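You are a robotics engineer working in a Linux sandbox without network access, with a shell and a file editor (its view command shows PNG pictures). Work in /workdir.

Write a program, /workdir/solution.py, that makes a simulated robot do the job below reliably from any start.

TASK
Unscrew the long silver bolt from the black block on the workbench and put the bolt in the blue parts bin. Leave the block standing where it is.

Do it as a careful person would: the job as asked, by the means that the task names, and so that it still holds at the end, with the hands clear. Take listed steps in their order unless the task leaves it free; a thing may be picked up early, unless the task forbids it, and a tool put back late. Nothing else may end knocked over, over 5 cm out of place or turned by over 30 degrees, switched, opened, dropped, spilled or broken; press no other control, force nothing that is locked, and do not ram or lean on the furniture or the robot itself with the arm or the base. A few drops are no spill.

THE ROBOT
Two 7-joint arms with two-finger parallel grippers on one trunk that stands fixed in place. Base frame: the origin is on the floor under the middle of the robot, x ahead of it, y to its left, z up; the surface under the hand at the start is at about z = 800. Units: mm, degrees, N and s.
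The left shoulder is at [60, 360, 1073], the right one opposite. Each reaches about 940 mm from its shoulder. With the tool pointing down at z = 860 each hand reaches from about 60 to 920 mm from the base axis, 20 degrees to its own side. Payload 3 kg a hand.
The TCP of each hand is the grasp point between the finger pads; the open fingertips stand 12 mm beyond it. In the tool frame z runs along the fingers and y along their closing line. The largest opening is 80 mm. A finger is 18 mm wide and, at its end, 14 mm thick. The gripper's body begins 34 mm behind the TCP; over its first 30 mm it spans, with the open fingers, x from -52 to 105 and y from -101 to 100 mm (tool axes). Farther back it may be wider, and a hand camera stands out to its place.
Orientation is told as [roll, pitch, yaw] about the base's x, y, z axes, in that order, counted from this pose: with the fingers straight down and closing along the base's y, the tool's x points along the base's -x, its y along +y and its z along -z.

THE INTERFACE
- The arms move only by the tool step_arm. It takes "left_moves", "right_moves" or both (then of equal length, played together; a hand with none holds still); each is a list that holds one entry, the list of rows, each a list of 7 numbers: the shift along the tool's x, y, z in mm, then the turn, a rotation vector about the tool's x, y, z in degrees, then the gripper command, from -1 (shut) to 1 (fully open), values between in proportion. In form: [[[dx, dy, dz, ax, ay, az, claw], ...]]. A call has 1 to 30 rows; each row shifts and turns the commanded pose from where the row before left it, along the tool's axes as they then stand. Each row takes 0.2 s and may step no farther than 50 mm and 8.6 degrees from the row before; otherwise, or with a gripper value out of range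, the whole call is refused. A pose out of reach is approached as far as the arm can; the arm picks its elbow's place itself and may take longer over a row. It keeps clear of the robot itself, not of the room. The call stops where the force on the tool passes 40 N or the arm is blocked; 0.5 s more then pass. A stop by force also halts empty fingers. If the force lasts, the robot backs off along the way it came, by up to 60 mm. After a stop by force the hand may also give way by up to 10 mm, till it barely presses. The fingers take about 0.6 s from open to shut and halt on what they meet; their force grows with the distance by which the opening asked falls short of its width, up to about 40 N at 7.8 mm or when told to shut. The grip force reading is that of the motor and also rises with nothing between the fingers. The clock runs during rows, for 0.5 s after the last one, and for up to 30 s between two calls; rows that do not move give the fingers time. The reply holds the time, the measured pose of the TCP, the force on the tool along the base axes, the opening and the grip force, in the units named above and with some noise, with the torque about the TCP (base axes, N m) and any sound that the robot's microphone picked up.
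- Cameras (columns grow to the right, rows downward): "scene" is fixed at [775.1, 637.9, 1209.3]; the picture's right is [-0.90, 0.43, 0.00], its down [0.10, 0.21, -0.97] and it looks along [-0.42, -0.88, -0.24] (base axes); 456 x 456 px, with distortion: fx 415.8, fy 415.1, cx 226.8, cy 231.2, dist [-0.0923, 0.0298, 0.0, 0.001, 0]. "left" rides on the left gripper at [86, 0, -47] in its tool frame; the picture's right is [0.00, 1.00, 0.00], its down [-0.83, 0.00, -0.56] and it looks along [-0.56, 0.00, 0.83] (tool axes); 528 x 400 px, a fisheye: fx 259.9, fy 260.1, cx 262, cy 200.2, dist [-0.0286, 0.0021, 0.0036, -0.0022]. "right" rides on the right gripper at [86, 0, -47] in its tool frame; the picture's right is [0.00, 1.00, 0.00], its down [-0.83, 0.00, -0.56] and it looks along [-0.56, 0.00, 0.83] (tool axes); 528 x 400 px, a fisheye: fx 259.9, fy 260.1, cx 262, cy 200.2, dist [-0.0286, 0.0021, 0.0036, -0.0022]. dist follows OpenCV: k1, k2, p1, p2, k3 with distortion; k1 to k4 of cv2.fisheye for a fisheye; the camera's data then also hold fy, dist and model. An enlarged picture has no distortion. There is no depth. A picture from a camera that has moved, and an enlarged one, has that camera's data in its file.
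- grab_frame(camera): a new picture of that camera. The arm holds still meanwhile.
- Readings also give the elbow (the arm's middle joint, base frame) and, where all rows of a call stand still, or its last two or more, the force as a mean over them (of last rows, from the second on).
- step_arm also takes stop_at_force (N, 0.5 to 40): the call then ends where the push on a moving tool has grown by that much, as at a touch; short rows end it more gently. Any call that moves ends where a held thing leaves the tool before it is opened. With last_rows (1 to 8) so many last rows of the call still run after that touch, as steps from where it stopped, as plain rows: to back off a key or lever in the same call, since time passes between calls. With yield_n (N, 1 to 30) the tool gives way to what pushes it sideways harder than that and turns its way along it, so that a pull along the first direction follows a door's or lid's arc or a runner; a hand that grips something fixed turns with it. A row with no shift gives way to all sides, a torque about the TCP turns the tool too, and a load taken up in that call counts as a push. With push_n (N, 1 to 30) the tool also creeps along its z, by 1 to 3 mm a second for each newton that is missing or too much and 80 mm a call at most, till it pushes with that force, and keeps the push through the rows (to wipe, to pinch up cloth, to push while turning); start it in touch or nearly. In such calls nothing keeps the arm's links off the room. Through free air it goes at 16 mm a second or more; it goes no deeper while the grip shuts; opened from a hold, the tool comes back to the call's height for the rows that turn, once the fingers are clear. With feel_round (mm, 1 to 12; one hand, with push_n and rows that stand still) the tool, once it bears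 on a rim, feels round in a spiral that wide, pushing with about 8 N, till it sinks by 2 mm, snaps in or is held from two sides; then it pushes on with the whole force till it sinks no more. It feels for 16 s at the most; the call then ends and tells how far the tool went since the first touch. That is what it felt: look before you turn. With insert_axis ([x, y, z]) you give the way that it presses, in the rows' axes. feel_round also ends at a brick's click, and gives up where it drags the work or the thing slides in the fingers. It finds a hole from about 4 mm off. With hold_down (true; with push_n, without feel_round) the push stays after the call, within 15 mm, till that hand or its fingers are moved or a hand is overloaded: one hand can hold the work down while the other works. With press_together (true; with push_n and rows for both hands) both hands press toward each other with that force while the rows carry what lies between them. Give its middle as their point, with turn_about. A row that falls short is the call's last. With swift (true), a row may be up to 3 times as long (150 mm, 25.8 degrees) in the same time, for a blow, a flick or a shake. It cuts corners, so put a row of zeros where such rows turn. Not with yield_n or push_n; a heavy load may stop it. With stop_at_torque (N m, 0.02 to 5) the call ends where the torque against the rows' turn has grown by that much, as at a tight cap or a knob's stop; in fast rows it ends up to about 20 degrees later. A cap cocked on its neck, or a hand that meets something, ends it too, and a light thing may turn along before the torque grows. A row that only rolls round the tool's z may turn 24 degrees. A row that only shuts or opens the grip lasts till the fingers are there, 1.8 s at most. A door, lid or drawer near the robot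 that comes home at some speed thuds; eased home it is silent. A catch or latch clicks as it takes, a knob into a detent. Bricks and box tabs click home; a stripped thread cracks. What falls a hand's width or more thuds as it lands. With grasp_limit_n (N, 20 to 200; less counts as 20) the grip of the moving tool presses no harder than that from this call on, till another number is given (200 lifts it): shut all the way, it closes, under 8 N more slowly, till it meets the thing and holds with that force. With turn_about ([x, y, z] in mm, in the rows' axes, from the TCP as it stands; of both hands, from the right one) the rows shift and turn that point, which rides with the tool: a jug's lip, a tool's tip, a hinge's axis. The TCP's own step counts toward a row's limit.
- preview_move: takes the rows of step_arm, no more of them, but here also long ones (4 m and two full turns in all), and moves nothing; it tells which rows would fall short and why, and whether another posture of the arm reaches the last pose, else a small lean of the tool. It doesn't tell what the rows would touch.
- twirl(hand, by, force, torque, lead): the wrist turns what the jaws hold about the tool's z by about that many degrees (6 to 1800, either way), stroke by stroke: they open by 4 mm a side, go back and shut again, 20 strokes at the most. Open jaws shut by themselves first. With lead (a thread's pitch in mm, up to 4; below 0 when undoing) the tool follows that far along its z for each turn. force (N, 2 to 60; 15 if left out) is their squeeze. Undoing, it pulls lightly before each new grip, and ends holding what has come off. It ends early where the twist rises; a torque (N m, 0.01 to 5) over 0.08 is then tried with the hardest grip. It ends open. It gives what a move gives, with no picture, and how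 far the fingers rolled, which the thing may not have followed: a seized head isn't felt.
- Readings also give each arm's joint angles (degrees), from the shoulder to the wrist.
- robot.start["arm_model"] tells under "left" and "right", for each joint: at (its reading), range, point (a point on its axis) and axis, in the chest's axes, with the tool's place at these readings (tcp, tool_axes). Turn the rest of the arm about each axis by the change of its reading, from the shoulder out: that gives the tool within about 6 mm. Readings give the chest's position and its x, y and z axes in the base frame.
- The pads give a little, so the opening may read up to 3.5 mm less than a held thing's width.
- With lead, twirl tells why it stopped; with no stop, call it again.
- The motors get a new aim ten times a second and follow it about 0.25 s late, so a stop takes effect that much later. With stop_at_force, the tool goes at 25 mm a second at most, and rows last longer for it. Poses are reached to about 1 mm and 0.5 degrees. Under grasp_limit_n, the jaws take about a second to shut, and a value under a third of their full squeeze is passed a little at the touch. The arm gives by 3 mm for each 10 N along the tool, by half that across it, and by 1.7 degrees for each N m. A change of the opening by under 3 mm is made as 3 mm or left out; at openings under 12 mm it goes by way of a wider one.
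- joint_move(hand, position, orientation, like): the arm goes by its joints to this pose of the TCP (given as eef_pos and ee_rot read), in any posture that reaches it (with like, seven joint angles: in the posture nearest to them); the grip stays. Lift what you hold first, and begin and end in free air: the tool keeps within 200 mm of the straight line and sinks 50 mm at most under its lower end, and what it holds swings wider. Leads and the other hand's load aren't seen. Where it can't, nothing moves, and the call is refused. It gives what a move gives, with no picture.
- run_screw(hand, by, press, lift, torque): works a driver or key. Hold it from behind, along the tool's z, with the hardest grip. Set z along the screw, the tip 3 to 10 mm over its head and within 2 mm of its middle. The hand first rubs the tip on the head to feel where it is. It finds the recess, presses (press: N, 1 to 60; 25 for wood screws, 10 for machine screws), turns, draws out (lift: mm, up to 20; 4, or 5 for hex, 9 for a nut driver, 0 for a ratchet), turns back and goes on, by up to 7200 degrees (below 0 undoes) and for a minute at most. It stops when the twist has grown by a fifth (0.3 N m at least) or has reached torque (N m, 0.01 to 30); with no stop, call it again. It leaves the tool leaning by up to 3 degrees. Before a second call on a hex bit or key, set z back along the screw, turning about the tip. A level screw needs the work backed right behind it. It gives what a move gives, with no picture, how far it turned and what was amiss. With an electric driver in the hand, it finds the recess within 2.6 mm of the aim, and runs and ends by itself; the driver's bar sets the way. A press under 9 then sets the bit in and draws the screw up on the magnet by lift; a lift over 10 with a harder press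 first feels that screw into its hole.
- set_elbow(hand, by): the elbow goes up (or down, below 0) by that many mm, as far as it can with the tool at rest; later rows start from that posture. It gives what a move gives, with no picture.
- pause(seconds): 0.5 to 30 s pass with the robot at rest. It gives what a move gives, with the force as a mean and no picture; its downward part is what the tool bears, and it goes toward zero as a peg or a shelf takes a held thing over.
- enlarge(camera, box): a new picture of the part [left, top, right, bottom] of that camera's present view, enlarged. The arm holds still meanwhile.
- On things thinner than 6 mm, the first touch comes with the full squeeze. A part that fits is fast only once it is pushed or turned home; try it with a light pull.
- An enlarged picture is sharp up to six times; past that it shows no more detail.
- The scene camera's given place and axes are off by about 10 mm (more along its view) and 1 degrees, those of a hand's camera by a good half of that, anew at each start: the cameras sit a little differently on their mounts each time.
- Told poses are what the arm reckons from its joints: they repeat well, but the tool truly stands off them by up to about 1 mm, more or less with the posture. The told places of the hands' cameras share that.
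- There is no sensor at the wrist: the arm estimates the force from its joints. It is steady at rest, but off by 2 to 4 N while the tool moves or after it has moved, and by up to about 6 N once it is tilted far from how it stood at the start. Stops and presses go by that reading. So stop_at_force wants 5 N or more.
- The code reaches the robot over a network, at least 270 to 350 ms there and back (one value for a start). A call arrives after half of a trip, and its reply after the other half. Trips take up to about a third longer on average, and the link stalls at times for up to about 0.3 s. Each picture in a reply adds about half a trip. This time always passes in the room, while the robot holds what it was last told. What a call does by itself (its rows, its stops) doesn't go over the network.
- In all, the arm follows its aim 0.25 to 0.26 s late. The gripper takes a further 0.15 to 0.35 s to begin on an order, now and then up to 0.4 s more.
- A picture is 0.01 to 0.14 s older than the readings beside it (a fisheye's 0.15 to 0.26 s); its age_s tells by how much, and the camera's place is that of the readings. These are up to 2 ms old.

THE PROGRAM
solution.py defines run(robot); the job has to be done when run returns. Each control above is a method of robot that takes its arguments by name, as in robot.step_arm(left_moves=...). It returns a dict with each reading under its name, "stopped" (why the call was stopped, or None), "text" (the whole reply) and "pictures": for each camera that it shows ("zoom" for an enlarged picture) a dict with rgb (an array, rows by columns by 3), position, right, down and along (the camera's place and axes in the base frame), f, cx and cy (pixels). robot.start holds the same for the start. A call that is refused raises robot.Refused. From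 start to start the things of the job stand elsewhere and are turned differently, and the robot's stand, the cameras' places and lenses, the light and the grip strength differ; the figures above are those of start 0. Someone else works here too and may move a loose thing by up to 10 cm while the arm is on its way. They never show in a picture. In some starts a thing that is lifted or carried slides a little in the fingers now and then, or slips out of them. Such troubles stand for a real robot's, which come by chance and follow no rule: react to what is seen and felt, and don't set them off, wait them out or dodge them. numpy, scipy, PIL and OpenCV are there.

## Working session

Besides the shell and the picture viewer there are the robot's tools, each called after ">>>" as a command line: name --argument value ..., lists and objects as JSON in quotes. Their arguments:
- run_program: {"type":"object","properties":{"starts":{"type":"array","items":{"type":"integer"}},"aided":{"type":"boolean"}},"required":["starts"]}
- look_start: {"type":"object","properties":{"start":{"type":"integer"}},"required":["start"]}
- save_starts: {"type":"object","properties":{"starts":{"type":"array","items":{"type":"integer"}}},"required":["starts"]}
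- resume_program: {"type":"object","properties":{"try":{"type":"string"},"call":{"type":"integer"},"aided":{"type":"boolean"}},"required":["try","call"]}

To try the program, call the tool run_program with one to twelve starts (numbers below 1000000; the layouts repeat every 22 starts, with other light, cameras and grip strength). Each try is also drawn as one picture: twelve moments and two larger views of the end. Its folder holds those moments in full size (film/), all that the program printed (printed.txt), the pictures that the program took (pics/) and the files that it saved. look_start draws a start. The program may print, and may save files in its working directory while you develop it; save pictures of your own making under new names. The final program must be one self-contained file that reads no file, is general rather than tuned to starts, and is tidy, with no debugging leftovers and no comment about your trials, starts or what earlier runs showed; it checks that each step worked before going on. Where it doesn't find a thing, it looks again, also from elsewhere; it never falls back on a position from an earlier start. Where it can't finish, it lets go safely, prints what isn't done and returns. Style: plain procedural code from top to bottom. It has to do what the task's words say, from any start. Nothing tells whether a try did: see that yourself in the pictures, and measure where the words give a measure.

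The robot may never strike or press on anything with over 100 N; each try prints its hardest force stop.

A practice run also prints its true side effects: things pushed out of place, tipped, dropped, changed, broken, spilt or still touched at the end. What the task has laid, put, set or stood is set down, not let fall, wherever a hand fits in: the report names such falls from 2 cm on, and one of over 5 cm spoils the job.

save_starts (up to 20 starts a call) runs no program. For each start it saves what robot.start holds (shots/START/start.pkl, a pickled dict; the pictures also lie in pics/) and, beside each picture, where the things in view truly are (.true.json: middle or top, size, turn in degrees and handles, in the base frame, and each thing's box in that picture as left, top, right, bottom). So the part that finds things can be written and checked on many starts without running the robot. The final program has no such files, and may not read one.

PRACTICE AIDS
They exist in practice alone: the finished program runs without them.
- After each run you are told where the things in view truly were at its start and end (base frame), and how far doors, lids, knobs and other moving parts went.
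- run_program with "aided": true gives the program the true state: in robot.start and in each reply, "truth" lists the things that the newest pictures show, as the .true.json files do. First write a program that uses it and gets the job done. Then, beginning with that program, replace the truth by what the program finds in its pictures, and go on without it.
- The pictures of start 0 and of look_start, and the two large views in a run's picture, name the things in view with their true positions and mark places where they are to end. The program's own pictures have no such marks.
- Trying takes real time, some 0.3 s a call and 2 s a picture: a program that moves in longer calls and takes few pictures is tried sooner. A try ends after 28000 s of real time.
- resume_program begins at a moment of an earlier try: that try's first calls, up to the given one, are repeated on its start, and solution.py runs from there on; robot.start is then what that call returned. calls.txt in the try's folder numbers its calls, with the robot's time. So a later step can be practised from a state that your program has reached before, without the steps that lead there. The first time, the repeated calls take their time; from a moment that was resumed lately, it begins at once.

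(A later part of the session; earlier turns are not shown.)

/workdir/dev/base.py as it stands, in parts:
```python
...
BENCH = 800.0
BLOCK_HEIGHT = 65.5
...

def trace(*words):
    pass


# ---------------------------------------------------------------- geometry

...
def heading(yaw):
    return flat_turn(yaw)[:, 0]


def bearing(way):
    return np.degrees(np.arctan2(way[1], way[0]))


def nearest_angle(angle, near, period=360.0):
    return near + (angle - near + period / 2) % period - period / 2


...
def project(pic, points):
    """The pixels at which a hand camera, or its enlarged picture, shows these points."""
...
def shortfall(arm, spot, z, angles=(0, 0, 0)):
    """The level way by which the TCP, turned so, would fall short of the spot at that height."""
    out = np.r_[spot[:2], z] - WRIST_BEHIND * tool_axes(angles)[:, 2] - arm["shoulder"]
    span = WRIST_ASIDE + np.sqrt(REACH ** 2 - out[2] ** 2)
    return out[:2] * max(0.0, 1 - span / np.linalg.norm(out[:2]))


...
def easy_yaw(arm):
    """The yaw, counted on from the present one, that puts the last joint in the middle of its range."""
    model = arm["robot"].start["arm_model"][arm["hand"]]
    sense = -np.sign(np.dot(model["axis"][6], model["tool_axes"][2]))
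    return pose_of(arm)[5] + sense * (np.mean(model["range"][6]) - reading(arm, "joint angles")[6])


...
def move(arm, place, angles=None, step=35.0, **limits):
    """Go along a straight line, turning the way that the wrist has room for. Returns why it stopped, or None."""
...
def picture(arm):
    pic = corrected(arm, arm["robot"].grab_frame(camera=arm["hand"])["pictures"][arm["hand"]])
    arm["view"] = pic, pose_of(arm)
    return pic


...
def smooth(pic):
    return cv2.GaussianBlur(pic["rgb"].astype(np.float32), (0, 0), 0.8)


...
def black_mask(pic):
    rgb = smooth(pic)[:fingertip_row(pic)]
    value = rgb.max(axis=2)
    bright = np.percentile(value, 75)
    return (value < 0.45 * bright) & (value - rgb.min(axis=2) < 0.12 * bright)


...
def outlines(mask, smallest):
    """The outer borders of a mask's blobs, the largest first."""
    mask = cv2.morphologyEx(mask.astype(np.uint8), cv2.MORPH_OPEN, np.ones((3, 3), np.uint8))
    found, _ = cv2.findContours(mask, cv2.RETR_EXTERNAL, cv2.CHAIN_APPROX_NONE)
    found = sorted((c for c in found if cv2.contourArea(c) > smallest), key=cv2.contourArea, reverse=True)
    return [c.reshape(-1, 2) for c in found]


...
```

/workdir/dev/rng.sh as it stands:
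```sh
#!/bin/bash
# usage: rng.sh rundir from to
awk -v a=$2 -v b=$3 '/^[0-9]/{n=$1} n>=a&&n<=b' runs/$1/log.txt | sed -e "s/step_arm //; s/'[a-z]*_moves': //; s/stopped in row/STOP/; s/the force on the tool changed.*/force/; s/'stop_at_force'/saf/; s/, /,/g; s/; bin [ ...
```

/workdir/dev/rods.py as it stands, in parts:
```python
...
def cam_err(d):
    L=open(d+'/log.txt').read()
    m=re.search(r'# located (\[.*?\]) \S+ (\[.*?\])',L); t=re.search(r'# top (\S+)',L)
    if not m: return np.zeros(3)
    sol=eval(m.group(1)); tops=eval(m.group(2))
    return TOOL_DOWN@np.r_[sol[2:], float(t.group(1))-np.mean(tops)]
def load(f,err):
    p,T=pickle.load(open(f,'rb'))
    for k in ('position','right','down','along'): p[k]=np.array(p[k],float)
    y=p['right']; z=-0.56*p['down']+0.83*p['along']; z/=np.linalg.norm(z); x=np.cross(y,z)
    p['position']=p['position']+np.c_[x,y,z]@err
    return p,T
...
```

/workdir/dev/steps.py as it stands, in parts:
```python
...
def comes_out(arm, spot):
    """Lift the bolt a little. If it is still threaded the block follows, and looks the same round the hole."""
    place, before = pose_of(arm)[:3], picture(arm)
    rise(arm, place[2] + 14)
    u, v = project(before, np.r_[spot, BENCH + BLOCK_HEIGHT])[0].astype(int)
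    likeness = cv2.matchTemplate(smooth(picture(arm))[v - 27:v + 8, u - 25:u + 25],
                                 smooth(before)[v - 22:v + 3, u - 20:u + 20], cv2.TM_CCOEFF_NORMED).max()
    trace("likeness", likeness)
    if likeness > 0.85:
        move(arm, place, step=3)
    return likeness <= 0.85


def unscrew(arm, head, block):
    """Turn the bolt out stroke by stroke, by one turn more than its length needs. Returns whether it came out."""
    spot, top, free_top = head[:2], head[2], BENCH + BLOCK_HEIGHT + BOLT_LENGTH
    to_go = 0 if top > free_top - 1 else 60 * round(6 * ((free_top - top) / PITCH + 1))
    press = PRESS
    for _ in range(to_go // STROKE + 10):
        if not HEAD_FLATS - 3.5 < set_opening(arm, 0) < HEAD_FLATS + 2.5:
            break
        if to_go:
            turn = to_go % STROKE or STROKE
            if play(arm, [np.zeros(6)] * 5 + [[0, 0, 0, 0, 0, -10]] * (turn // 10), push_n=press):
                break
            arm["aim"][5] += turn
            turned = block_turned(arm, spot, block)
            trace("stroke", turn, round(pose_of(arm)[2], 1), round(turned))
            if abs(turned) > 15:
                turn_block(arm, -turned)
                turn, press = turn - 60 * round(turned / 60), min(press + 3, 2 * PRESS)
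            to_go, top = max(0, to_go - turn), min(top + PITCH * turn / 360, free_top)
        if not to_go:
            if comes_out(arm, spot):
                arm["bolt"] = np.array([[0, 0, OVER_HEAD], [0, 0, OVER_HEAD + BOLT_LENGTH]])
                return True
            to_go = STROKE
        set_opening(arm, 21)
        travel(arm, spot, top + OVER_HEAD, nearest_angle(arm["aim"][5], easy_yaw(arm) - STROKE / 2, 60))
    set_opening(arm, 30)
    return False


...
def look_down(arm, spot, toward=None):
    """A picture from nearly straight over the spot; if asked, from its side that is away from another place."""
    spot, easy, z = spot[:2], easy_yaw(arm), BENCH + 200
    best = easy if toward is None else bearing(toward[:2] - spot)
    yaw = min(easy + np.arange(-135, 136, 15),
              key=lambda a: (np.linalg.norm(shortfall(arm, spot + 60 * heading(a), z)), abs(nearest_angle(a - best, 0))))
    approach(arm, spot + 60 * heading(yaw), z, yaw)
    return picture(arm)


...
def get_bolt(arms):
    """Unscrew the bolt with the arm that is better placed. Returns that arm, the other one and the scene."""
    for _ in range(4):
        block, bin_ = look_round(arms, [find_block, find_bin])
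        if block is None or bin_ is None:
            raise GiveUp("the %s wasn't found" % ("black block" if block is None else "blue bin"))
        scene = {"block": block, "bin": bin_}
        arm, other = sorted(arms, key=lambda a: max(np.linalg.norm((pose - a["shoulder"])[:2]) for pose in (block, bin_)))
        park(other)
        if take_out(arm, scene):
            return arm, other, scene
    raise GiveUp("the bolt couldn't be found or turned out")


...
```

```bash
cd /workdir && cat dev/rods.py; cat > dev/lift2.py <<'E'
import sys
sys.path.insert(0,'dev')
from rods import *
import re
for d in sorted(glob.glob(sys.argv[1])):
    try: L=open(d+'/log.txt').read().split('\n')
    except: continue
    err=cam_err(d); ns=[]; spot=None
    for l in L:
        if 'grab_frame' in l: ns.append(int(l.split()[0]))
        if '# located' in l:
            spot=np.array(eval(re.search(r'\[.*?\]',l).group(0)))[:2]
        if '# likeness' in l:
            try: (a,Ta),(b,Tb)=[load(glob.glob(d+'/p%03d_*.pkl'%n)[0],err) for n in ns[-2:]]
            except Exception as e: print(d,e); continue
            u,v=project(a,np.r_[spot,BENCH+BLOCK_HEIGHT])[0].astype(int)
            A,B=smooth(a),smooth(b)
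            r=cv2.matchTemplate(B[v-27:v+8,u-25:u+25],A[v-22:v+3,u-20:u+20],cv2.TM_CCOEFF_NORMED)
            ma,mb=black_mask(a),black_mask(b)
            oa,ob=outlines(ma,100)[0],outlines(mb,100)[0]
            print(d[5:],ns[-2:],l.split()[-1][:5],'wide %.2f'%r.max(),np.unravel_index(r.argmax(),r.shape)[0]-5,np.unravel_index(r.argmax(),r.shape)[1]-5,'n2 %.2f'%r[3:8,3:8].max(),'dz %.0f'%(b['position'][2]-a['position'][2]),'area %.2f'%(cv2.contourArea(ob)/cv2.contourArea(oa)), 'w %.2f'%(np.ptp(ob[:,0])/np.ptp(oa[:,0])), (u,v))
E
python dev/lift2.py 'runs/01[3-9]_*' | sed 's/np.int64//g'; python dev/lift2.py 'runs/020_*'| sed 's/np.int64//g'
```

```text
import sys, glob, pickle, re, numpy as np, cv2
sys.path.insert(0,'dev')
from base import *
def cam_err(d):
    L=open(d+'/log.txt').read()
    m=re.search(r'# located (\[.*?\]) \S+ (\[.*?\])',L); t=re.search(r'# top (\S+)',L)
    if not m: return np.zeros(3)
    sol=eval(m.group(1)); tops=eval(m.group(2))
    return TOOL_DOWN@np.r_[sol[2:], float(t.group(1))-np.mean(tops)]
def load(f,err):
    p,T=pickle.load(open(f,'rb'))
    for k in ('position','right','down','along'): p[k]=np.array(p[k],float)
    y=p['right']; z=-0.56*p['down']+0.83*p['along']; z/=np.linalg.norm(z); x=np.cross(y,z)
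    p['position']=p['position']+np.c_[x,y,z]@err
    return p,T
def dataset(pat):
    for d in sorted(glob.glob(pat)):
        err=cam_err(d)
        for f in sorted(glob.glob(d+'/p*_[lr]*.pkl')):
            p,T=load(f,err)
            if not T: continue
            b=[t for t in T if t['name']=='long bolt']
            if b and b[0]['centre'][2]<830: yield f,p,T,b[0]
if __name__=='__main__':
    import collections
    c=collections.Counter(f.split('/')[1] for f,p,T,b in dataset('runs/01[1-4]_*'))
    print(c)
013_start11 [116, 118] 0.136 wide 0.22 5 5 n2 0.14 dz 10 area 0.87 w 0.94 ((264), (239))
013_start12 [116, 118] 0.144 wide 0.22 -1 5 n2 0.16 dz 10 area 0.87 w 0.93 ((274), (245))
013_start13 [114, 116] 0.183 wide 0.23 -4 5 n2 0.18 dz 10 area 0.88 w 0.94 ((271), (237))
013_start16 [116, 118] 0.110 wide 0.18 -3 5 n2 0.11 dz 10 area 0.88 w 0.94 ((265), (240))
013_start17 [114, 116] 0.158 wide 0.23 0 5 n2 0.17 dz 10 area 0.88 w 0.93 ((265), (223))
013_start4 [114, 116] 0.683 wide 0.73 5 -1 n2 0.62 dz 10 area 0.98 w 0.98 ((251), (241))
013_start7 [114, 116] 0.040 wide 0.10 0 5 n2 0.05 dz 10 area 0.87 w 0.93 ((257), (235))
013_start8 [114, 116] 0.092 wide 0.17 -3 5 n2 0.10 dz 10 area 0.88 w 0.93 ((271), (238))
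014_start14 [114, 116] 0.126 wide 0.21 -3 5 n2 0.12 dz 10 area 0.90 w 0.93 ((253), (236))
014_start15 [116, 118] 0.164 wide 0.25 -5 0 n2 0.16 dz 8 area 0.91 w 0.94 ((259), (245))
014_start18 [110, 112] 0.156 wide 0.23 -5 0 n2 0.15 dz 10 area 0.87 w 0.93 ((258), (232))
014_start20 [116, 118] 0.150 wide 0.32 -5 1 n2 0.17 dz 10 area 0.87 w 0.93 ((260), (231))
014_start21 [124, 126] 0.083 wide 0.19 -5 5 n2 0.09 dz 11 area 0.89 w 0.93 ((260), (237))
015_start14 [114, 116] 0.092 wide 0.18 -5 3 n2 0.10 dz 9 area 0.88 w 0.95 ((253), (238))
015_start15 [114, 116] 0.139 wide 0.21 -5 -1 n2 0.14 dz 8 area 0.90 w 0.94 ((259), (244))
015_start18 [110, 112] 0.115 wide 0.19 -2 5 n2 0.13 dz 10 area 0.89 w 0.94 ((258), (231))
015_start20 [114, 116] 0.114 wide 0.24 -5 -1 n2 0.12 dz 9 area 0.89 w 0.95 ((260), (232))
015_start21 [124, 126] 0.136 wide 0.20 -5 0 n2 0.13 dz 10 area 0.89 w 0.94 ((261), (238))
017_start1 [114, 116] 0.174 wide 0.22 -5 -1 n2 0.18 dz 9 area 0.88 w 0.94 ((258), (230))
017_start19 [105, 107] 0.996 wide 1.00 0 0 n2 1.00 dz 10 area 0.97 w 1.00 ((263), (232))
017_start19 [116, 118] 0.122 wide 0.18 -1 5 n2 0.12 dz 9 area 0.88 w 0.94 ((264), (234))
017_start2 [106, 108] 0.112 wide 0.23 -5 -1 n2 0.13 dz 8 area 0.89 w 0.94 ((262), (241))
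017_start2 [186, 188] 0.696 wide 0.91 -5 -3 n2 0.69 dz 4 area 0.98 w 0.98 ((268), (238))
017_start5 [103, 105] 0.919 wide 0.97 3 1 n2 0.93 dz 11 area 0.91 w 0.98 ((257), (248))
017_start5 [114, 116] 0.050 wide 0.15 5 5 n2 0.05 dz 9 area 0.89 w 0.94 ((258), (249))
017_start6 [112, 114] 0.059 wide 0.16 5 5 n2 0.06 dz 10 area 0.87 w 0.94 ((261), (245))
017_start6 [171, 173] 0.104 wide 0.18 5 -5 n2 0.06 dz 14 area 0.91 w 0.91 ((264), (243))
017_start9 [105, 107] 0.149 wide 0.26 5 5 n2 0.16 dz 10 area 0.86 w 0.93 ((261), (237))
017_start9 [277, 279] 0.426 wide 0.44 5 1 n2 0.36 dz 8 area 0.99 w 0.98 ((255), (233))
020_start1 [121, 124] 0.244 wide 0.24 5 2 n2 0.13 dz 14 area 0.84 w 0.92 ((258), (230))
020_start17 [123, 126] 0.221 wide 0.22 5 5 n2 0.11 dz 15 area 0.84 w 0.92 ((265), (224))
020_start3 [120, 123] 0.763 wide 0.76 5 0 n2 0.60 dz 15 area 1.03 w 0.95 ((269), (241))
020_start6 [119, 121] 0.123 wide 0.12 -3 5 n2 0.07 dz 11 area 0.86 w 0.93 ((262), (243))
020_start6 [162, 164] 0.459 wide 0.44 5 -2 n2 0.36 dz 16 area 0.81 w 0.89 ((260), (243))
020_start9 [119, 122] 0.251 wide 0.25 5 1 n2 0.14 dz 14 area 0.83 w 0.91 ((262), (238))
020_start9 [165, 167] 0.449 wide 0.45 5 -2 n2 0.29 dz 15 area 0.82 w 0.91 ((258), (236))
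```

```bash
cd /workdir && cat > dev/lift3.py <<'E'
import sys
sys.path.insert(0,'dev')
from rods import *
pairs=[('013_start4',114,116),('020_start3',120,123),('017_start2',186,188),('017_start5',103,105),('017_start19',105,107),('020_start9',165,167)]
rows=[]
for d,a,b in pairs:
    ims=[]
    for n in (a,b):
        p,T=load(glob.glob('runs/%s/p%03d_*.pkl'%(d,n))[0],np.zeros(3))
        im=p['rgb'][130:310,170:350]
        im=(255*(im/255.)**0.7).astype(np.uint8)
        ims.append(cv2.resize(im,None,fx=1.7,fy=1.7,interpolation=cv2.INTER_CUBIC))
    rows.append(np.vstack(ims))
cv2.imwrite('dev/lift.png',np.hstack(rows)[...,::-1])
E
python dev/lift3.py
```

```text
(no output)
```

View /workdir/dev/lift.png

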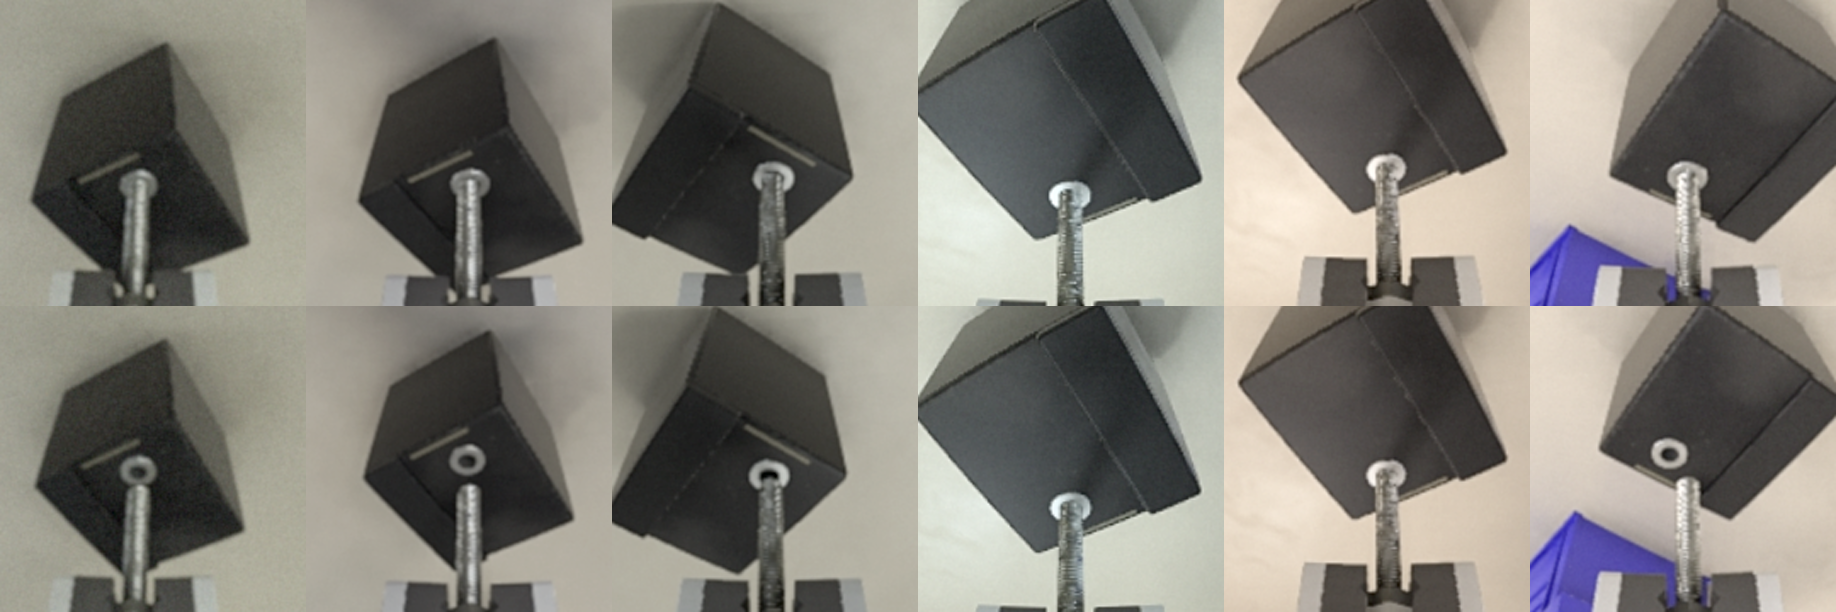

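```bash
cd /workdir && python - <<'E'
p='dev/steps.py'
s=open(p).read()
old=s[s.index('    likeness = cv2.matchTemplate'):s.index('def unscrew')]
new='''    likeness = cv2.matchTemplate(smooth(picture(arm))[v - 27:v + 8, u - 25:u + 25],
                                 smooth(before)[v - 22:v + 3, u - 20:u + 20], cv2.TM_CCOEFF_NORMED).max()
    trace("likeness", likeness)
    if likeness < 0.88:
        return True
    move(arm, place, step=3)
    return False


'''
s=s.replace(old,new)
s=s.replace('''    spot, easy, z = spot[:2], easy_yaw(arm), BENCH + 200
    best = easy if toward is None else bearing(toward[:2] - spot)
    yaw = min(easy + np.arange(-135, 136, 15),
              key=lambda a: (np.linalg.norm(shortfall(arm, spot + 60 * heading(a), z)), abs(nearest_angle(a - best, 0))))
''','''    spot, easy, z = spot[:2], easy_yaw(arm), BENCH + 200
    best = easy if toward is None else bearing(toward[:2] - spot)
    yaws = sorted(easy + np.arange(-135, 136, 15), key=lambda a: abs(nearest_angle(a - best, 0)))
    yaw = min(yaws, key=lambda a: np.linalg.norm(shortfall(arm, spot + 60 * heading(a), z)))
''')
s=s.replace('''        arm, other = sorted(arms, key=lambda a: max(np.linalg.norm((pose - a["shoulder"])[:2]) for pose in (block, bin_)))
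''','''        spots = np.array([block[:2], bin_[:2]])
        arm, other = sorted(arms, key=lambda a: np.linalg.norm(spots - a["shoulder"][:2], axis=1).max())
''')
open(p,'w').write(s)
E
cat > dev/final.sh <<'E'
#!/bin/bash
cd /workdir
python - <<'P'
import re
s=open('dev/base.py').read()+open('dev/steps.py').read()
s=s.replace('def trace(*words):\n    pass\n\n\n','')
s=re.sub(r'^ *trace\(.*\n','',s,flags=re.M)
open('solution.py','w').write(s)
P
awk 'length>120{print "LONG",NR,length}' solution.py
grep -n trace solution.py
python -m pyflakes solution.py 2>/dev/null
python -c "import ast;ast.parse(open('solution.py').read())"
wc -l solution.py
E
chmod +x dev/final.sh; dev/final.sh
```

```text
817 solution.py
```

>>> run_program --starts '[122,123,124,125]'

```text
start 122: the program ran to its end; ended at 351 s after 134 calls; force stops 0; side effects: none; picture: runs/021_start122/film.png
truly, at the start (base frame, mm): long bolt middle [462.0, 82.0, 880.0], turned -90.0 degrees; parts bin middle [656.0, -260.0, 838.0], turned -30.0 degrees; test block middle [470.0, 100.0, 834.0], turned -90.0 degrees; dowel pin middle [522.0, -479.0, 831.0], turned -90.0 degrees; dowel pin middle [522.0, -507.0, 831.0], turned -90.0 degrees; dowel pin middle [522.0, -535.0, 831.0], turned -90.0 degrees; parts bin middle [664.0, -490.0, 838.0], turned -90.0 degrees; medium bolt middle [643.0, -451.0, 807.0], turned -76.0 degrees; pin rack middle [522.0, -535.0, 811.0], turned -90.0 degrees; medium bolt middle [652.0, -476.0, 807.0], turned -8.0 degrees; short bolt middle [671.0, -480.0, 814.0], turned -139.0 degrees; medium bolt middle [683.0, -458.0, 807.0], turned -112.0 degrees; short bolt middle [675.0, -478.0, 807.0], turned -123.0 degrees; vise release button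 middle [815.0, 127.0, 848.0], slid to -0.0 (shut 0.0, open 6.0); medium bolt middle [683.0, -484.0, 807.0], turned -124.0 degrees; medium bolt middle [691.0, -513.0, 810.0], turned 48.0 degrees
truly, at the end (base frame, mm): long bolt middle [680.0, -271.0, 807.0], turned -12.0 degrees; parts bin middle [656.0, -260.0, 838.0], turned -30.0 degrees; medium bolt middle [683.0, -458.0, 807.0], turned -112.0 degrees; medium bolt middle [643.0, -451.0, 807.0], turned -76.0 degrees; parts bin middle [664.0, -490.0, 838.0], turned -90.0 degrees; short bolt middle [671.0, -480.0, 814.0], turned -139.0 degrees; short bolt middle [675.0, -478.0, 807.0], turned -123.0 degrees; medium bolt middle [652.0, -476.0, 807.0], turned -8.0 degrees; medium bolt middle [683.0, -484.0, 807.0], turned -124.0 degrees; short bolt middle [694.0, -497.0, 807.0], turned 131.0 degrees; medium bolt middle [714.0, -502.0, 807.0], turned -179.0 degrees; medium bolt middle [691.0, -513.0, 810.0], turned 48.0 degrees; dowel pin middle [522.0, -479.0, 831.0], turned -90.0 degrees; dowel pin middle [522.0, -507.0, 831.0], turned -90.0 degrees; hex nut middle [870.0, -508.0, 816.0], turned -90.0 degrees; dowel pin middle [522.0, -535.0, 831.0], turned -90.0 degrees
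truly, parts that move: vise release button slides from 0 (shut) to 6 (open) mm: -0 at the start, -0 to -0 on the way, -0 at the end; vise handle turns from 0 (shut) to 360 (open) degrees: 0 at the start, 0 to 0 on the way, 0 at the end; vise jaw slides from 0 (shut) to 97 (open) mm: 61.6 at the start, 61.6 to 61.6 on the way, 61.6 at the end

start 123: the program ran to its end; ended at 361 s after 138 calls; force stops 0; side effects: none; picture: runs/021_start123/film.png
truly, at the start (base frame, mm): long bolt middle [513.0, 82.0, 880.0], turned -90.0 degrees; parts bin middle [761.0, -222.0, 838.0], turned -79.0 degrees; test block middle [520.0, 100.0, 834.0], turned -90.0 degrees; vise release button middle [866.0, 127.0, 848.0], slid to -0.0 (shut 0.0, open 6.0); vise jaw middle [914.0, 196.0, 833.0], slid to 61.6 (shut 0.0, open 97.0); dowel pin middle [572.0, -479.0, 831.0], turned -90.0 degrees; vise handle middle [914.0, 14.0, 847.0], turned to 0.0 degrees (shut 0.0, open 360.0); dowel pin middle [572.0, -507.0, 831.0], turned -90.0 degrees
truly, at the end (base frame, mm): long bolt middle [767.0, -250.0, 807.0], turned 41.0 degrees; parts bin middle [762.0, -222.0, 838.0], turned -79.0 degrees; vise handle middle [914.0, 14.0, 847.0], turned to 0.0 degrees (shut 0.0, open 360.0); vise release button middle [866.0, 127.0, 848.0], slid to -0.0 (shut 0.0, open 6.0); parts bin middle [714.0, -490.0, 838.0], turned -90.0 degrees; dowel pin middle [572.0, -479.0, 831.0], turned -90.0 degrees; test block middle [521.0, 100.0, 834.0], turned -90.0 degrees; dowel pin middle [572.0, -507.0, 831.0], turned -90.0 degrees; hex nut middle [920.0, -508.0, 816.0], turned -90.0 degrees
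truly, parts that move: vise release button slides from 0 (shut) to 6 (open) mm: -0 at the start, -0 to -0 on the way, -0 at the end; vise jaw slides from 0 (shut) to 97 (open) mm: 61.6 at the start, 61.6 to 61.6 on the way, 61.6 at the end; vise handle turns from 0 (shut) to 360 (open) degrees: 0 at the start, 0 to 0 on the way, 0 at the end

start 124: the program ran to its end; ended at 332 s after 127 calls; force stops 0; side effects: none; picture: runs/021_start124/film.png
truly, at the start (base frame, mm): long bolt middle [463.0, 82.0, 880.0], turned -90.0 degrees; parts bin middle [618.0, -145.0, 838.0], turned -150.0 degrees; dowel pin middle [522.0, -479.0, 831.0], turned -90.0 degrees; vise release button middle [816.0, 127.0, 848.0], slid to -0.0 (shut 0.0, open 6.0); dowel pin middle [522.0, -507.0, 831.0], turned -90.0 degrees; dowel pin middle [522.0, -535.0, 831.0], turned -90.0 degrees; vise jaw middle [864.0, 196.0, 833.0], slid to 61.6 (shut 0.0, open 97.0); pin rack middle [522.0, -535.0, 811.0], turned -90.0 degrees; test block middle [470.0, 100.0, 834.0], turned -90.0 degrees; parts bin middle [664.0, -490.0, 838.0], turned -90.0 degrees; medium bolt middle [652.0, -477.0, 807.0], turned -8.0 degrees; vise handle middle [864.0, 14.0, 847.0], turned to 0.0 degrees (shut 0.0, open 360.0); medium bolt middle [691.0, -513.0, 810.0], turned 48.0 degrees; medium bolt middle [714.0, -503.0, 807.0], turned -179.0 degrees
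truly, at the end (base frame, mm): long bolt middle [599.0, -144.0, 807.0], turned 42.0 degrees; parts bin middle [618.0, -145.0, 838.0], turned -150.0 degrees; vise handle middle [864.0, 14.0, 847.0], turned to 0.0 degrees (shut 0.0, open 360.0); vise release button middle [816.0, 127.0, 848.0], slid to -0.0 (shut 0.0, open 6.0); test block middle [472.0, 100.0, 834.0], turned -89.0 degrees; parts bin middle [664.0, -490.0, 838.0], turned -90.0 degrees; dowel pin middle [522.0, -479.0, 831.0], turned -90.0 degrees; vise jaw middle [864.0, 196.0, 833.0], slid to 61.6 (shut 0.0, open 97.0)
truly, parts that move: vise release button slides from 0 (shut) to 6 (open) mm: -0 at the start, -0 to -0 on the way, -0 at the end; vise jaw slides from 0 (shut) to 97 (open) mm: 61.6 at the start, 61.6 to 61.6 on the way, 61.6 at the end; vise handle turns from 0 (shut) to 360 (open) degrees: 0 at the start, 0 to 0 on the way, 0 at the end

start 125: the program ran to its end; ended at 363 s after 138 calls; force stops 0; side effects: none; picture: runs/021_start125/film.png
truly, at the start (base frame, mm): long bolt middle [513.0, 132.0, 880.0], turned -90.0 degrees; parts bin middle [547.0, -145.0, 838.0], turned -173.0 degrees; test block middle [520.0, 150.0, 834.0], turned -90.0 degrees; vise release button middle [866.0, 177.0, 848.0], slid to -0.0 (shut 0.0, open 6.0); vise jaw middle [914.0, 246.0, 833.0], slid to 61.6 (shut 0.0, open 97.0); vise handle middle [914.0, 64.0, 847.0], turned to 0.0 degrees (shut 0.0, open 360.0); dowel pin middle [572.0, -429.0, 831.0], turned -90.0 degrees
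truly, at the end (base frame, mm): long bolt middle [524.0, -151.0, 807.0], turned 15.0 degrees; parts bin middle [547.0, -145.0, 838.0], turned -173.0 degrees; dowel pin middle [572.0, -429.0, 831.0], turned -90.0 degrees; test block middle [520.0, 151.0, 834.0], turned -91.0 degrees; dowel pin middle [572.0, -457.0, 831.0], turned -90.0 degrees; parts bin middle [714.0, -440.0, 838.0], turned -90.0 degrees; dowel pin middle [572.0, -485.0, 831.0], turned -90.0 degrees; pin rack middle [572.0, -485.0, 811.0], turned -90.0 degrees; vise handle middle [914.0, 64.0, 847.0], turned to 0.0 degrees (shut 0.0, open 360.0)
truly, parts that move: vise release button slides from 0 (shut) to 6 (open) mm: -0 at the start, -0 to -0 on the way, -0 at the end; vise jaw slides from 0 (shut) to 97 (open) mm: 61.6 at the start, 61.6 to 61.6 on the way, 61.6 at the end; vise handle turns from 0 (shut) to 360 (open) degrees: 0 at the start, 0 to 0 on the way, 0 at the end
```

View /workdir/runs/021_start123/film.png

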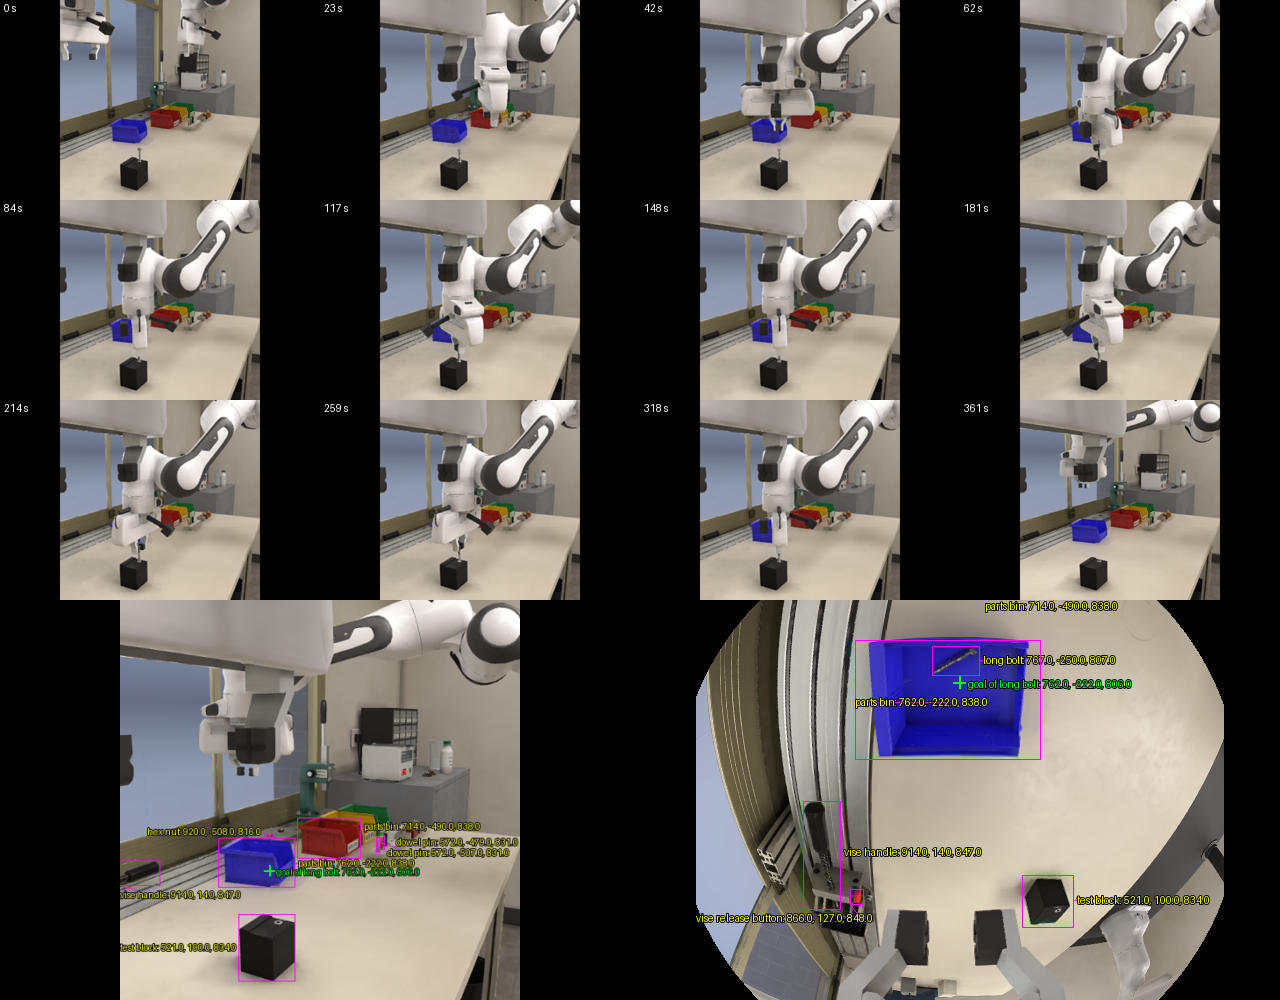

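```bash
cd /workdir && cp solution.py dev/final_v1.py && (cat dev/base.py dev/steps.py; echo "SEED=2; DROPS=2; MODE='rise'; FAR=250"; cat dev/t_drop.py dev/log.py) > solution.py; cat dev/sumd.py
```

```text
import sys, re, glob
for d in sorted(glob.glob('runs/%s_start*' % sys.argv[1]), key=lambda s: int(s.split('start')[1])):
    L = open(d + '/log.txt').read().split('\n'); print('==', d[5:], open(d + '/printed.txt').read().strip()[-200:])
    bolt = bin_ = block = None; n = 0; looks = 0; line = ''
    for l in L:
        if l[:1].isdigit(): n = int(l.split()[0]); looks += 'grab_frame' in l
        if l.startswith('   T'):
            m = re.search(r'bolt (\[.*?\] y-?\d+)', l); bolt = m.group(1) if m else bolt
            m = re.search(r'bin (\[.*?\] y-?\d+)', l); bin_ = m.group(1) if m else bin_
            m = re.search(r'block (\[.*?\] y-?\d+)', l); block = m.group(1) if m else block
        if '# DROP' in l: looks = 0; print('   drop', n, l[10:].replace('.0','').replace(', ',','))
        if '# likeness' in l or '# top' in l: print('  ', n, l[5:22])
        if '# FOUND' in l: line = '%d looks %d true %s found %s' % (n, looks, bolt, l[11:]); looks = 0
        if '# FOUND None' in l: print('  ', line.replace(', ', ','))
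        if '# grip' in l:
            g = eval(l[10:]); line += ' grip %s' % (g and [g[2][1], g[3], g[0]])
            if not g: print('  ', line.replace(', ', ','))
        if '# PICKED' in l: print('  ', line.replace(', ', ',').replace('.0', ''), l[12:])
        if '# release' in l: print('  ', n, l[5:])
        if 'out of reach' in l or 'joint_move' in l or 'left the tool' in l or '40 N' in l or 'blocked' in l: print('   !', l[:12], l[l.index('j7'):][:90])
    print('   end', bolt, 'bin', bin_, 'block', block)
```

>>> run_program --starts '[1,17,12,20]' --aided true

```text
start 1: the program ran to its end; ended at 498 s after 219 calls; force stops 0; side effects: none; picture: runs/022_start1/film.png
truly, at the start (base frame, mm): long bolt middle [512.0, 82.0, 880.0], turned -90.0 degrees; parts bin middle [708.0, -212.0, 838.0], turned -116.0 degrees; test block middle [520.0, 100.0, 834.0], turned -90.0 degrees; vise release button middle [865.0, 127.0, 848.0], slid to -0.0 (shut 0.0, open 6.0); dowel pin middle [572.0, -479.0, 831.0], turned -90.0 degrees; dowel pin middle [572.0, -507.0, 831.0], turned -90.0 degrees; medium bolt middle [693.0, -451.0, 807.0], turned -76.0 degrees; dowel pin middle [572.0, -535.0, 831.0], turned -90.0 degrees; vise jaw middle [914.0, 196.0, 833.0], slid to 61.6 (shut 0.0, open 97.0); parts bin middle [714.0, -490.0, 838.0], turned -90.0 degrees; medium bolt middle [702.0, -476.0, 807.0], turned -8.0 degrees; medium bolt middle [733.0, -458.0, 807.0], turned -112.0 degrees; short bolt middle [721.0, -480.0, 814.0], turned -139.0 degrees; pin rack middle [572.0, -535.0, 811.0], turned -90.0 degrees; short bolt middle [725.0, -478.0, 807.0], turned -123.0 degrees; medium bolt middle [733.0, -484.0, 807.0], turned -124.0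 degrees
truly, at the end (base frame, mm): long bolt middle [682.0, -203.0, 807.0], turned -15.0 degrees; parts bin middle [708.0, -212.0, 838.0], turned -116.0 degrees; vise handle middle [914.0, 14.0, 847.0], turned to 0.0 degrees (shut 0.0, open 360.0); medium bolt middle [693.0, -451.0, 807.0], turned -76.0 degrees; medium bolt middle [733.0, -458.0, 807.0], turned -112.0 degrees; short bolt middle [721.0, -480.0, 814.0], turned -139.0 degrees; parts bin middle [714.0, -490.0, 838.0], turned -90.0 degrees; vise release button middle [865.0, 127.0, 848.0], slid to -0.0 (shut 0.0, open 6.0); short bolt middle [725.0, -478.0, 807.0], turned -123.0 degrees; medium bolt middle [702.0, -476.0, 807.0], turned -8.0 degrees; test block middle [518.0, 97.0, 834.0], turned -97.0 degrees; dowel pin middle [572.0, -479.0, 831.0], turned -90.0 degrees; dowel pin middle [572.0, -507.0, 831.0], turned -90.0 degrees; dowel pin middle [572.0, -535.0, 831.0], turned -90.0 degrees
truly, parts that move: vise release button slides from 0 (shut) to 6 (open) mm: -0 at the start, -0 to -0 on the way, -0 at the end; vise jaw slides from 0 (shut) to 97 (open) mm: 61.6 at the start, 61.6 to 61.6 on the way, 61.6 at the end; vise handle turns from 0 (shut) to 360 (open) degrees: 0 at the start, 0 to 0 on the way, 0 at the end

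start 17: the program ran to its end; ended at 474 s after 211 calls; force stops 0; side effects: none; picture: runs/022_start17/film.png
truly, at the start (base frame, mm): long bolt middle [463.0, 132.0, 880.0], turned -90.0 degrees; parts bin middle [827.0, -79.0, 838.0], turned -7.0 degrees; dowel pin middle [522.0, -429.0, 831.0], turned -90.0 degrees; dowel pin middle [522.0, -457.0, 831.0], turned -90.0 degrees; test block middle [470.0, 150.0, 834.0], turned -90.0 degrees; vise release button middle [816.0, 177.0, 848.0], slid to -0.0 (shut 0.0, open 6.0); dowel pin middle [522.0, -485.0, 831.0], turned -90.0 degrees; vise jaw middle [864.0, 246.0, 833.0], slid to 61.6 (shut 0.0, open 97.0); parts bin middle [664.0, -440.0, 838.0], turned -90.0 degrees; pin rack middle [522.0, -485.0, 811.0], turned -90.0 degrees
truly, at the end (base frame, mm): long bolt middle [828.0, -110.0, 807.0], turned 72.0 degrees; parts bin middle [827.0, -79.0, 838.0], turned -7.0 degrees; vise handle middle [864.0, 64.0, 847.0], turned to 0.0 degrees (shut 0.0, open 360.0); vise release button middle [816.0, 177.0, 848.0], slid to -0.0 (shut 0.0, open 6.0); vise jaw middle [864.0, 246.0, 833.0], slid to 61.6 (shut 0.0, open 97.0); parts bin middle [664.0, -440.0, 838.0], turned -90.0 degrees; test block middle [465.0, 149.0, 834.0], turned -88.0 degrees
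truly, parts that move: vise release button slides from 0 (shut) to 6 (open) mm: -0 at the start, -0 to -0 on the way, -0 at the end; vise jaw slides from 0 (shut) to 97 (open) mm: 61.6 at the start, 61.6 to 61.6 on the way, 61.6 at the end; vise handle turns from 0 (shut) to 360 (open) degrees: 0 at the start, 0 to 0 on the way, 0 at the end

start 12: the program ran to its end; ended at 479 s after 201 calls; force stops 0; side effects: none; picture: runs/022_start12/film.png
truly, at the start (base frame, mm): long bolt middle [463.0, 82.0, 880.0], turned -90.0 degrees; parts bin middle [656.0, -261.0, 838.0], turned -30.0 degrees; vise release button middle [816.0, 127.0, 848.0], slid to -0.0 (shut 0.0, open 6.0); test block middle [470.0, 100.0, 834.0], turned -90.0 degrees; vise jaw middle [864.0, 196.0, 833.0], slid to 61.6 (shut 0.0, open 97.0); vise handle middle [864.0, 14.0, 847.0], turned to 0.0 degrees (shut 0.0, open 360.0); dowel pin middle [522.0, -479.0, 831.0], turned -90.0 degrees; dowel pin middle [522.0, -507.0, 831.0], turned -90.0 degrees; dowel pin middle [522.0, -535.0, 831.0], turned -90.0 degrees; parts bin middle [664.0, -490.0, 838.0], turned -90.0 degrees
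truly, at the end (base frame, mm): long bolt middle [661.0, -279.0, 807.0], turned -120.0 degrees; parts bin middle [656.0, -261.0, 838.0], turned -30.0 degrees; parts bin middle [664.0, -490.0, 838.0], turned -90.0 degrees; medium bolt middle [714.0, -503.0, 807.0], turned -179.0 degrees; medium bolt middle [691.0, -513.0, 810.0], turned 48.0 degrees; dowel pin middle [522.0, -479.0, 831.0], turned -90.0 degrees; dowel pin middle [522.0, -507.0, 831.0], turned -90.0 degrees; hex nut middle [870.0, -508.0, 816.0], turned -90.0 degrees; dowel pin middle [522.0, -535.0, 831.0], turned -90.0 degrees; pin rack middle [522.0, -535.0, 811.0], turned -90.0 degrees; vise handle middle [864.0, 14.0, 847.0], turned to 0.0 degrees (shut 0.0, open 360.0); parts bin middle [664.0, -610.0, 838.0], turned -90.0 degrees; hex nut middle [870.0, -572.0, 816.0], turned -90.0 degrees
truly, parts that move: vise release button slides from 0 (shut) to 6 (open) mm: -0 at the start, -0 to -0 on the way, -0 at the end; vise jaw slides from 0 (shut) to 97 (open) mm: 61.6 at the start, 61.6 to 61.6 on the way, 61.6 at the end; vise handle turns from 0 (shut) to 360 (open) degrees: 0 at the start, 0 to 0 on the way, 0 at the end; silver housing bushing slides from 0 (shut) to 12 (open) mm: 0 at the start, 0 to 0 on the way, 0 at the end

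start 20: the program ran to its end; ended at 491 s after 207 calls; force stops 0; side effects: none; picture: runs/022_start20/film.png
truly, at the start (base frame, mm): long bolt middle [463.0, 132.0, 880.0], turned -90.0 degrees; parts bin middle [602.0, -94.0, 838.0], turned 159.0 degrees; test block middle [470.0, 150.0, 834.0], turned -90.0 degrees; vise release button middle [816.0, 177.0, 848.0], slid to -0.0 (shut 0.0, open 6.0); dowel pin middle [522.0, -429.0, 831.0], turned -90.0 degrees; dowel pin middle [522.0, -457.0, 831.0], turned -90.0 degrees; vise jaw middle [864.0, 246.0, 833.0], slid to 61.6 (shut 0.0, open 97.0); dowel pin middle [522.0, -485.0, 831.0], turned -90.0 degrees; parts bin middle [664.0, -440.0, 838.0], turned -90.0 degrees; vise handle middle [864.0, 64.0, 847.0], turned to 0.0 degrees (shut 0.0, open 360.0); pin rack middle [522.0, -485.0, 811.0], turned -90.0 degrees
truly, at the end (base frame, mm): long bolt middle [598.0, -164.0, 807.0], turned 29.0 degrees; parts bin middle [623.0, -158.0, 838.0], turned 153.0 degrees; dowel pin middle [522.0, -429.0, 831.0], turned -90.0 degrees; test block middle [471.0, 150.0, 834.0], turned -90.0 degrees; parts bin middle [664.0, -440.0, 838.0], turned -90.0 degrees; dowel pin middle [522.0, -457.0, 831.0], turned -90.0 degrees; medium bolt middle [682.0, -434.0, 807.0], turned -124.0 degrees; vise handle middle [864.0, 64.0, 847.0], turned to 0.0 degrees (shut 0.0, open 360.0); medium bolt middle [691.0, -463.0, 810.0], turned 48.0 degrees; medium bolt middle [714.0, -453.0, 807.0], turned -179.0 degrees; dowel pin middle [522.0, -485.0, 831.0], turned -90.0 degrees; pin rack middle [522.0, -485.0, 811.0], turned -90.0 degrees; vise release button middle [816.0, 177.0, 848.0], slid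 to -0.0 (shut 0.0, open 6.0)
truly, parts that move: vise release button slides from 0 (shut) to 6 (open) mm: -0 at the start, -0 to -0 on the way, -0 at the end; vise jaw slides from 0 (shut) to 97 (open) mm: 61.6 at the start, 61.6 to 61.6 on the way, 61.6 at the end; vise handle turns from 0 (shut) to 360 (open) degrees: 0 at the start, 0 to 0 on the way, 0 at the end
```

```bash
cd /workdir && python dev/sumd.py 022 | cut -c1-230
```

```text
== 022_start1 
   24 top 904.5
   124 likeness 0.224218
   drop 125 [512,83,943,-0,0,-119]
   145 looks 10 true [512,83,890] y-149 found None
   160 top 914.6
   167 likeness 0.405048
   drop 169 [547,40,943,0,0,-38]
   179 looks 5 true [468,29,804] y104 found [[470,29,804],18,[[-98,-337],[-136,-297]]] grip [-20,30,10] True 4.5
   ! 189 439.2 st j7 -14.2   stopped in row 6 (right hand): the held thing left the tool; the commanded pose
   199 looks 5 true [545,-72,804] y127 found [[545,-74,804],40,[[-34,-215],[-80,-194]]] grip [0,30,0] True 5.9
   210 release [0.0, -20.0] 832.3 [-18.0, -15.0, 64.0] 14.1
   end [682, -203, 807] y-15 bin [708, -212, 838] y-116 block [518, 97, 834] y-97
== 022_start12 
   24 top 903.9
   124 likeness 0.288287
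   drop 125 [463,82,943,-0,-0,-120]
   147 looks 11 true [464,83,890] y29 found None
   162 top 914.2
   169 likeness 0.677024
   drop 171 [543,-78,942,-0,-0,75]
   181 looks 5 true [533,-72,804] y-7 found [[535,-74,804],85,[[-189,80],[-209,125]]] grip [0,30,0] True 4.7
   192 release [0.0, -20.0] 832.3 [18.0, -15.0, -29.0] 14.6
   end [661, -279, 807] y-120 bin [656, -261, 838] y-30 block [467, 94, 834] y-77
== 022_start17 
   26 top 904.8
   120 likeness 0.219322
   drop 121 [464,133,943,0,0,-120]
   145 looks 12 true [464,134,890] y149 found None
   162 top 914.9
   169 likeness 0.646611
   drop 171 [505,109,943,-0,-0,20]
   181 looks 5 true [592,103,804] y49 found [[595,103,804],137,[[-235,141],[-275,171]]] grip [0,30,0] True 4.7
   192 release [0.0, -20.0] 832.3 [18.0, -15.0, -7.0] 14.2
   ! 193 434.7 st j7 -108.8    ['right hand out of reach, approached as far as the arm can: row 7 (row 7: th
   ! 194 435.7 st j7 -105.3    ['right hand out of reach, approached as far as the arm can: row 1 (row 1: th
   ! 195 436.7 st j7 -102.0    ['right hand out of reach, approached as far as the arm can: row 1 (row 1: th
   ! 203 462.8 st j7 -46.0    ['right hand out of reach, approached as far as the arm can: row 11 (row 11: t
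   ! 204 463.8 st j7 -49.1    ['right hand out of reach, approached as far as the arm can: row 1 (row 1: the
   ! 205 464.8 st j7 -51.9    ['right hand out of reach, approached as far as the arm can: row 1 (row 1: the
   ! 207 469.8 jo j7 -134.6    
   end [828, -110, 807] y72 bin [827, -79, 838] y-7 block [465, 149, 834] y-88
== 022_start20 
   26 top 904.5
   126 likeness 0.182465
   drop 127 [462,134,943,-0,-0,-120]
   151 looks 12 true [462,133,890] y-151 found None
   168 top 914.6
   175 likeness 0.404879
   drop 177 [567,-99,943,-0,-0,132]
   187 looks 5 true [557,-74,824] y-31 found [[556,-74,824],0,[[99,-43],[99,-43]]] grip [0,30,0] True 10.1
   198 release [0.0, 0.0] 846.8 [-18.0, 0.0, -27.0] 0.0
   end [598, -164, 807] y29 bin [623, -158, 838] y153 block [471, 150, 834] y-90
```

```bash
cd /workdir && dev/rng.sh runs/022_start12 145 171 | cut -c1-220; echo; dev/rng.sh runs/022_start17 191 211 | cut -c1-330
```

```text
awk: fatal: cannot open file `runs/runs/022_start12/log.txt' for reading: No such file or directory
awk: fatal: cannot open file `runs/runs/022_start17/log.txt' for reading: No such file or directory
```

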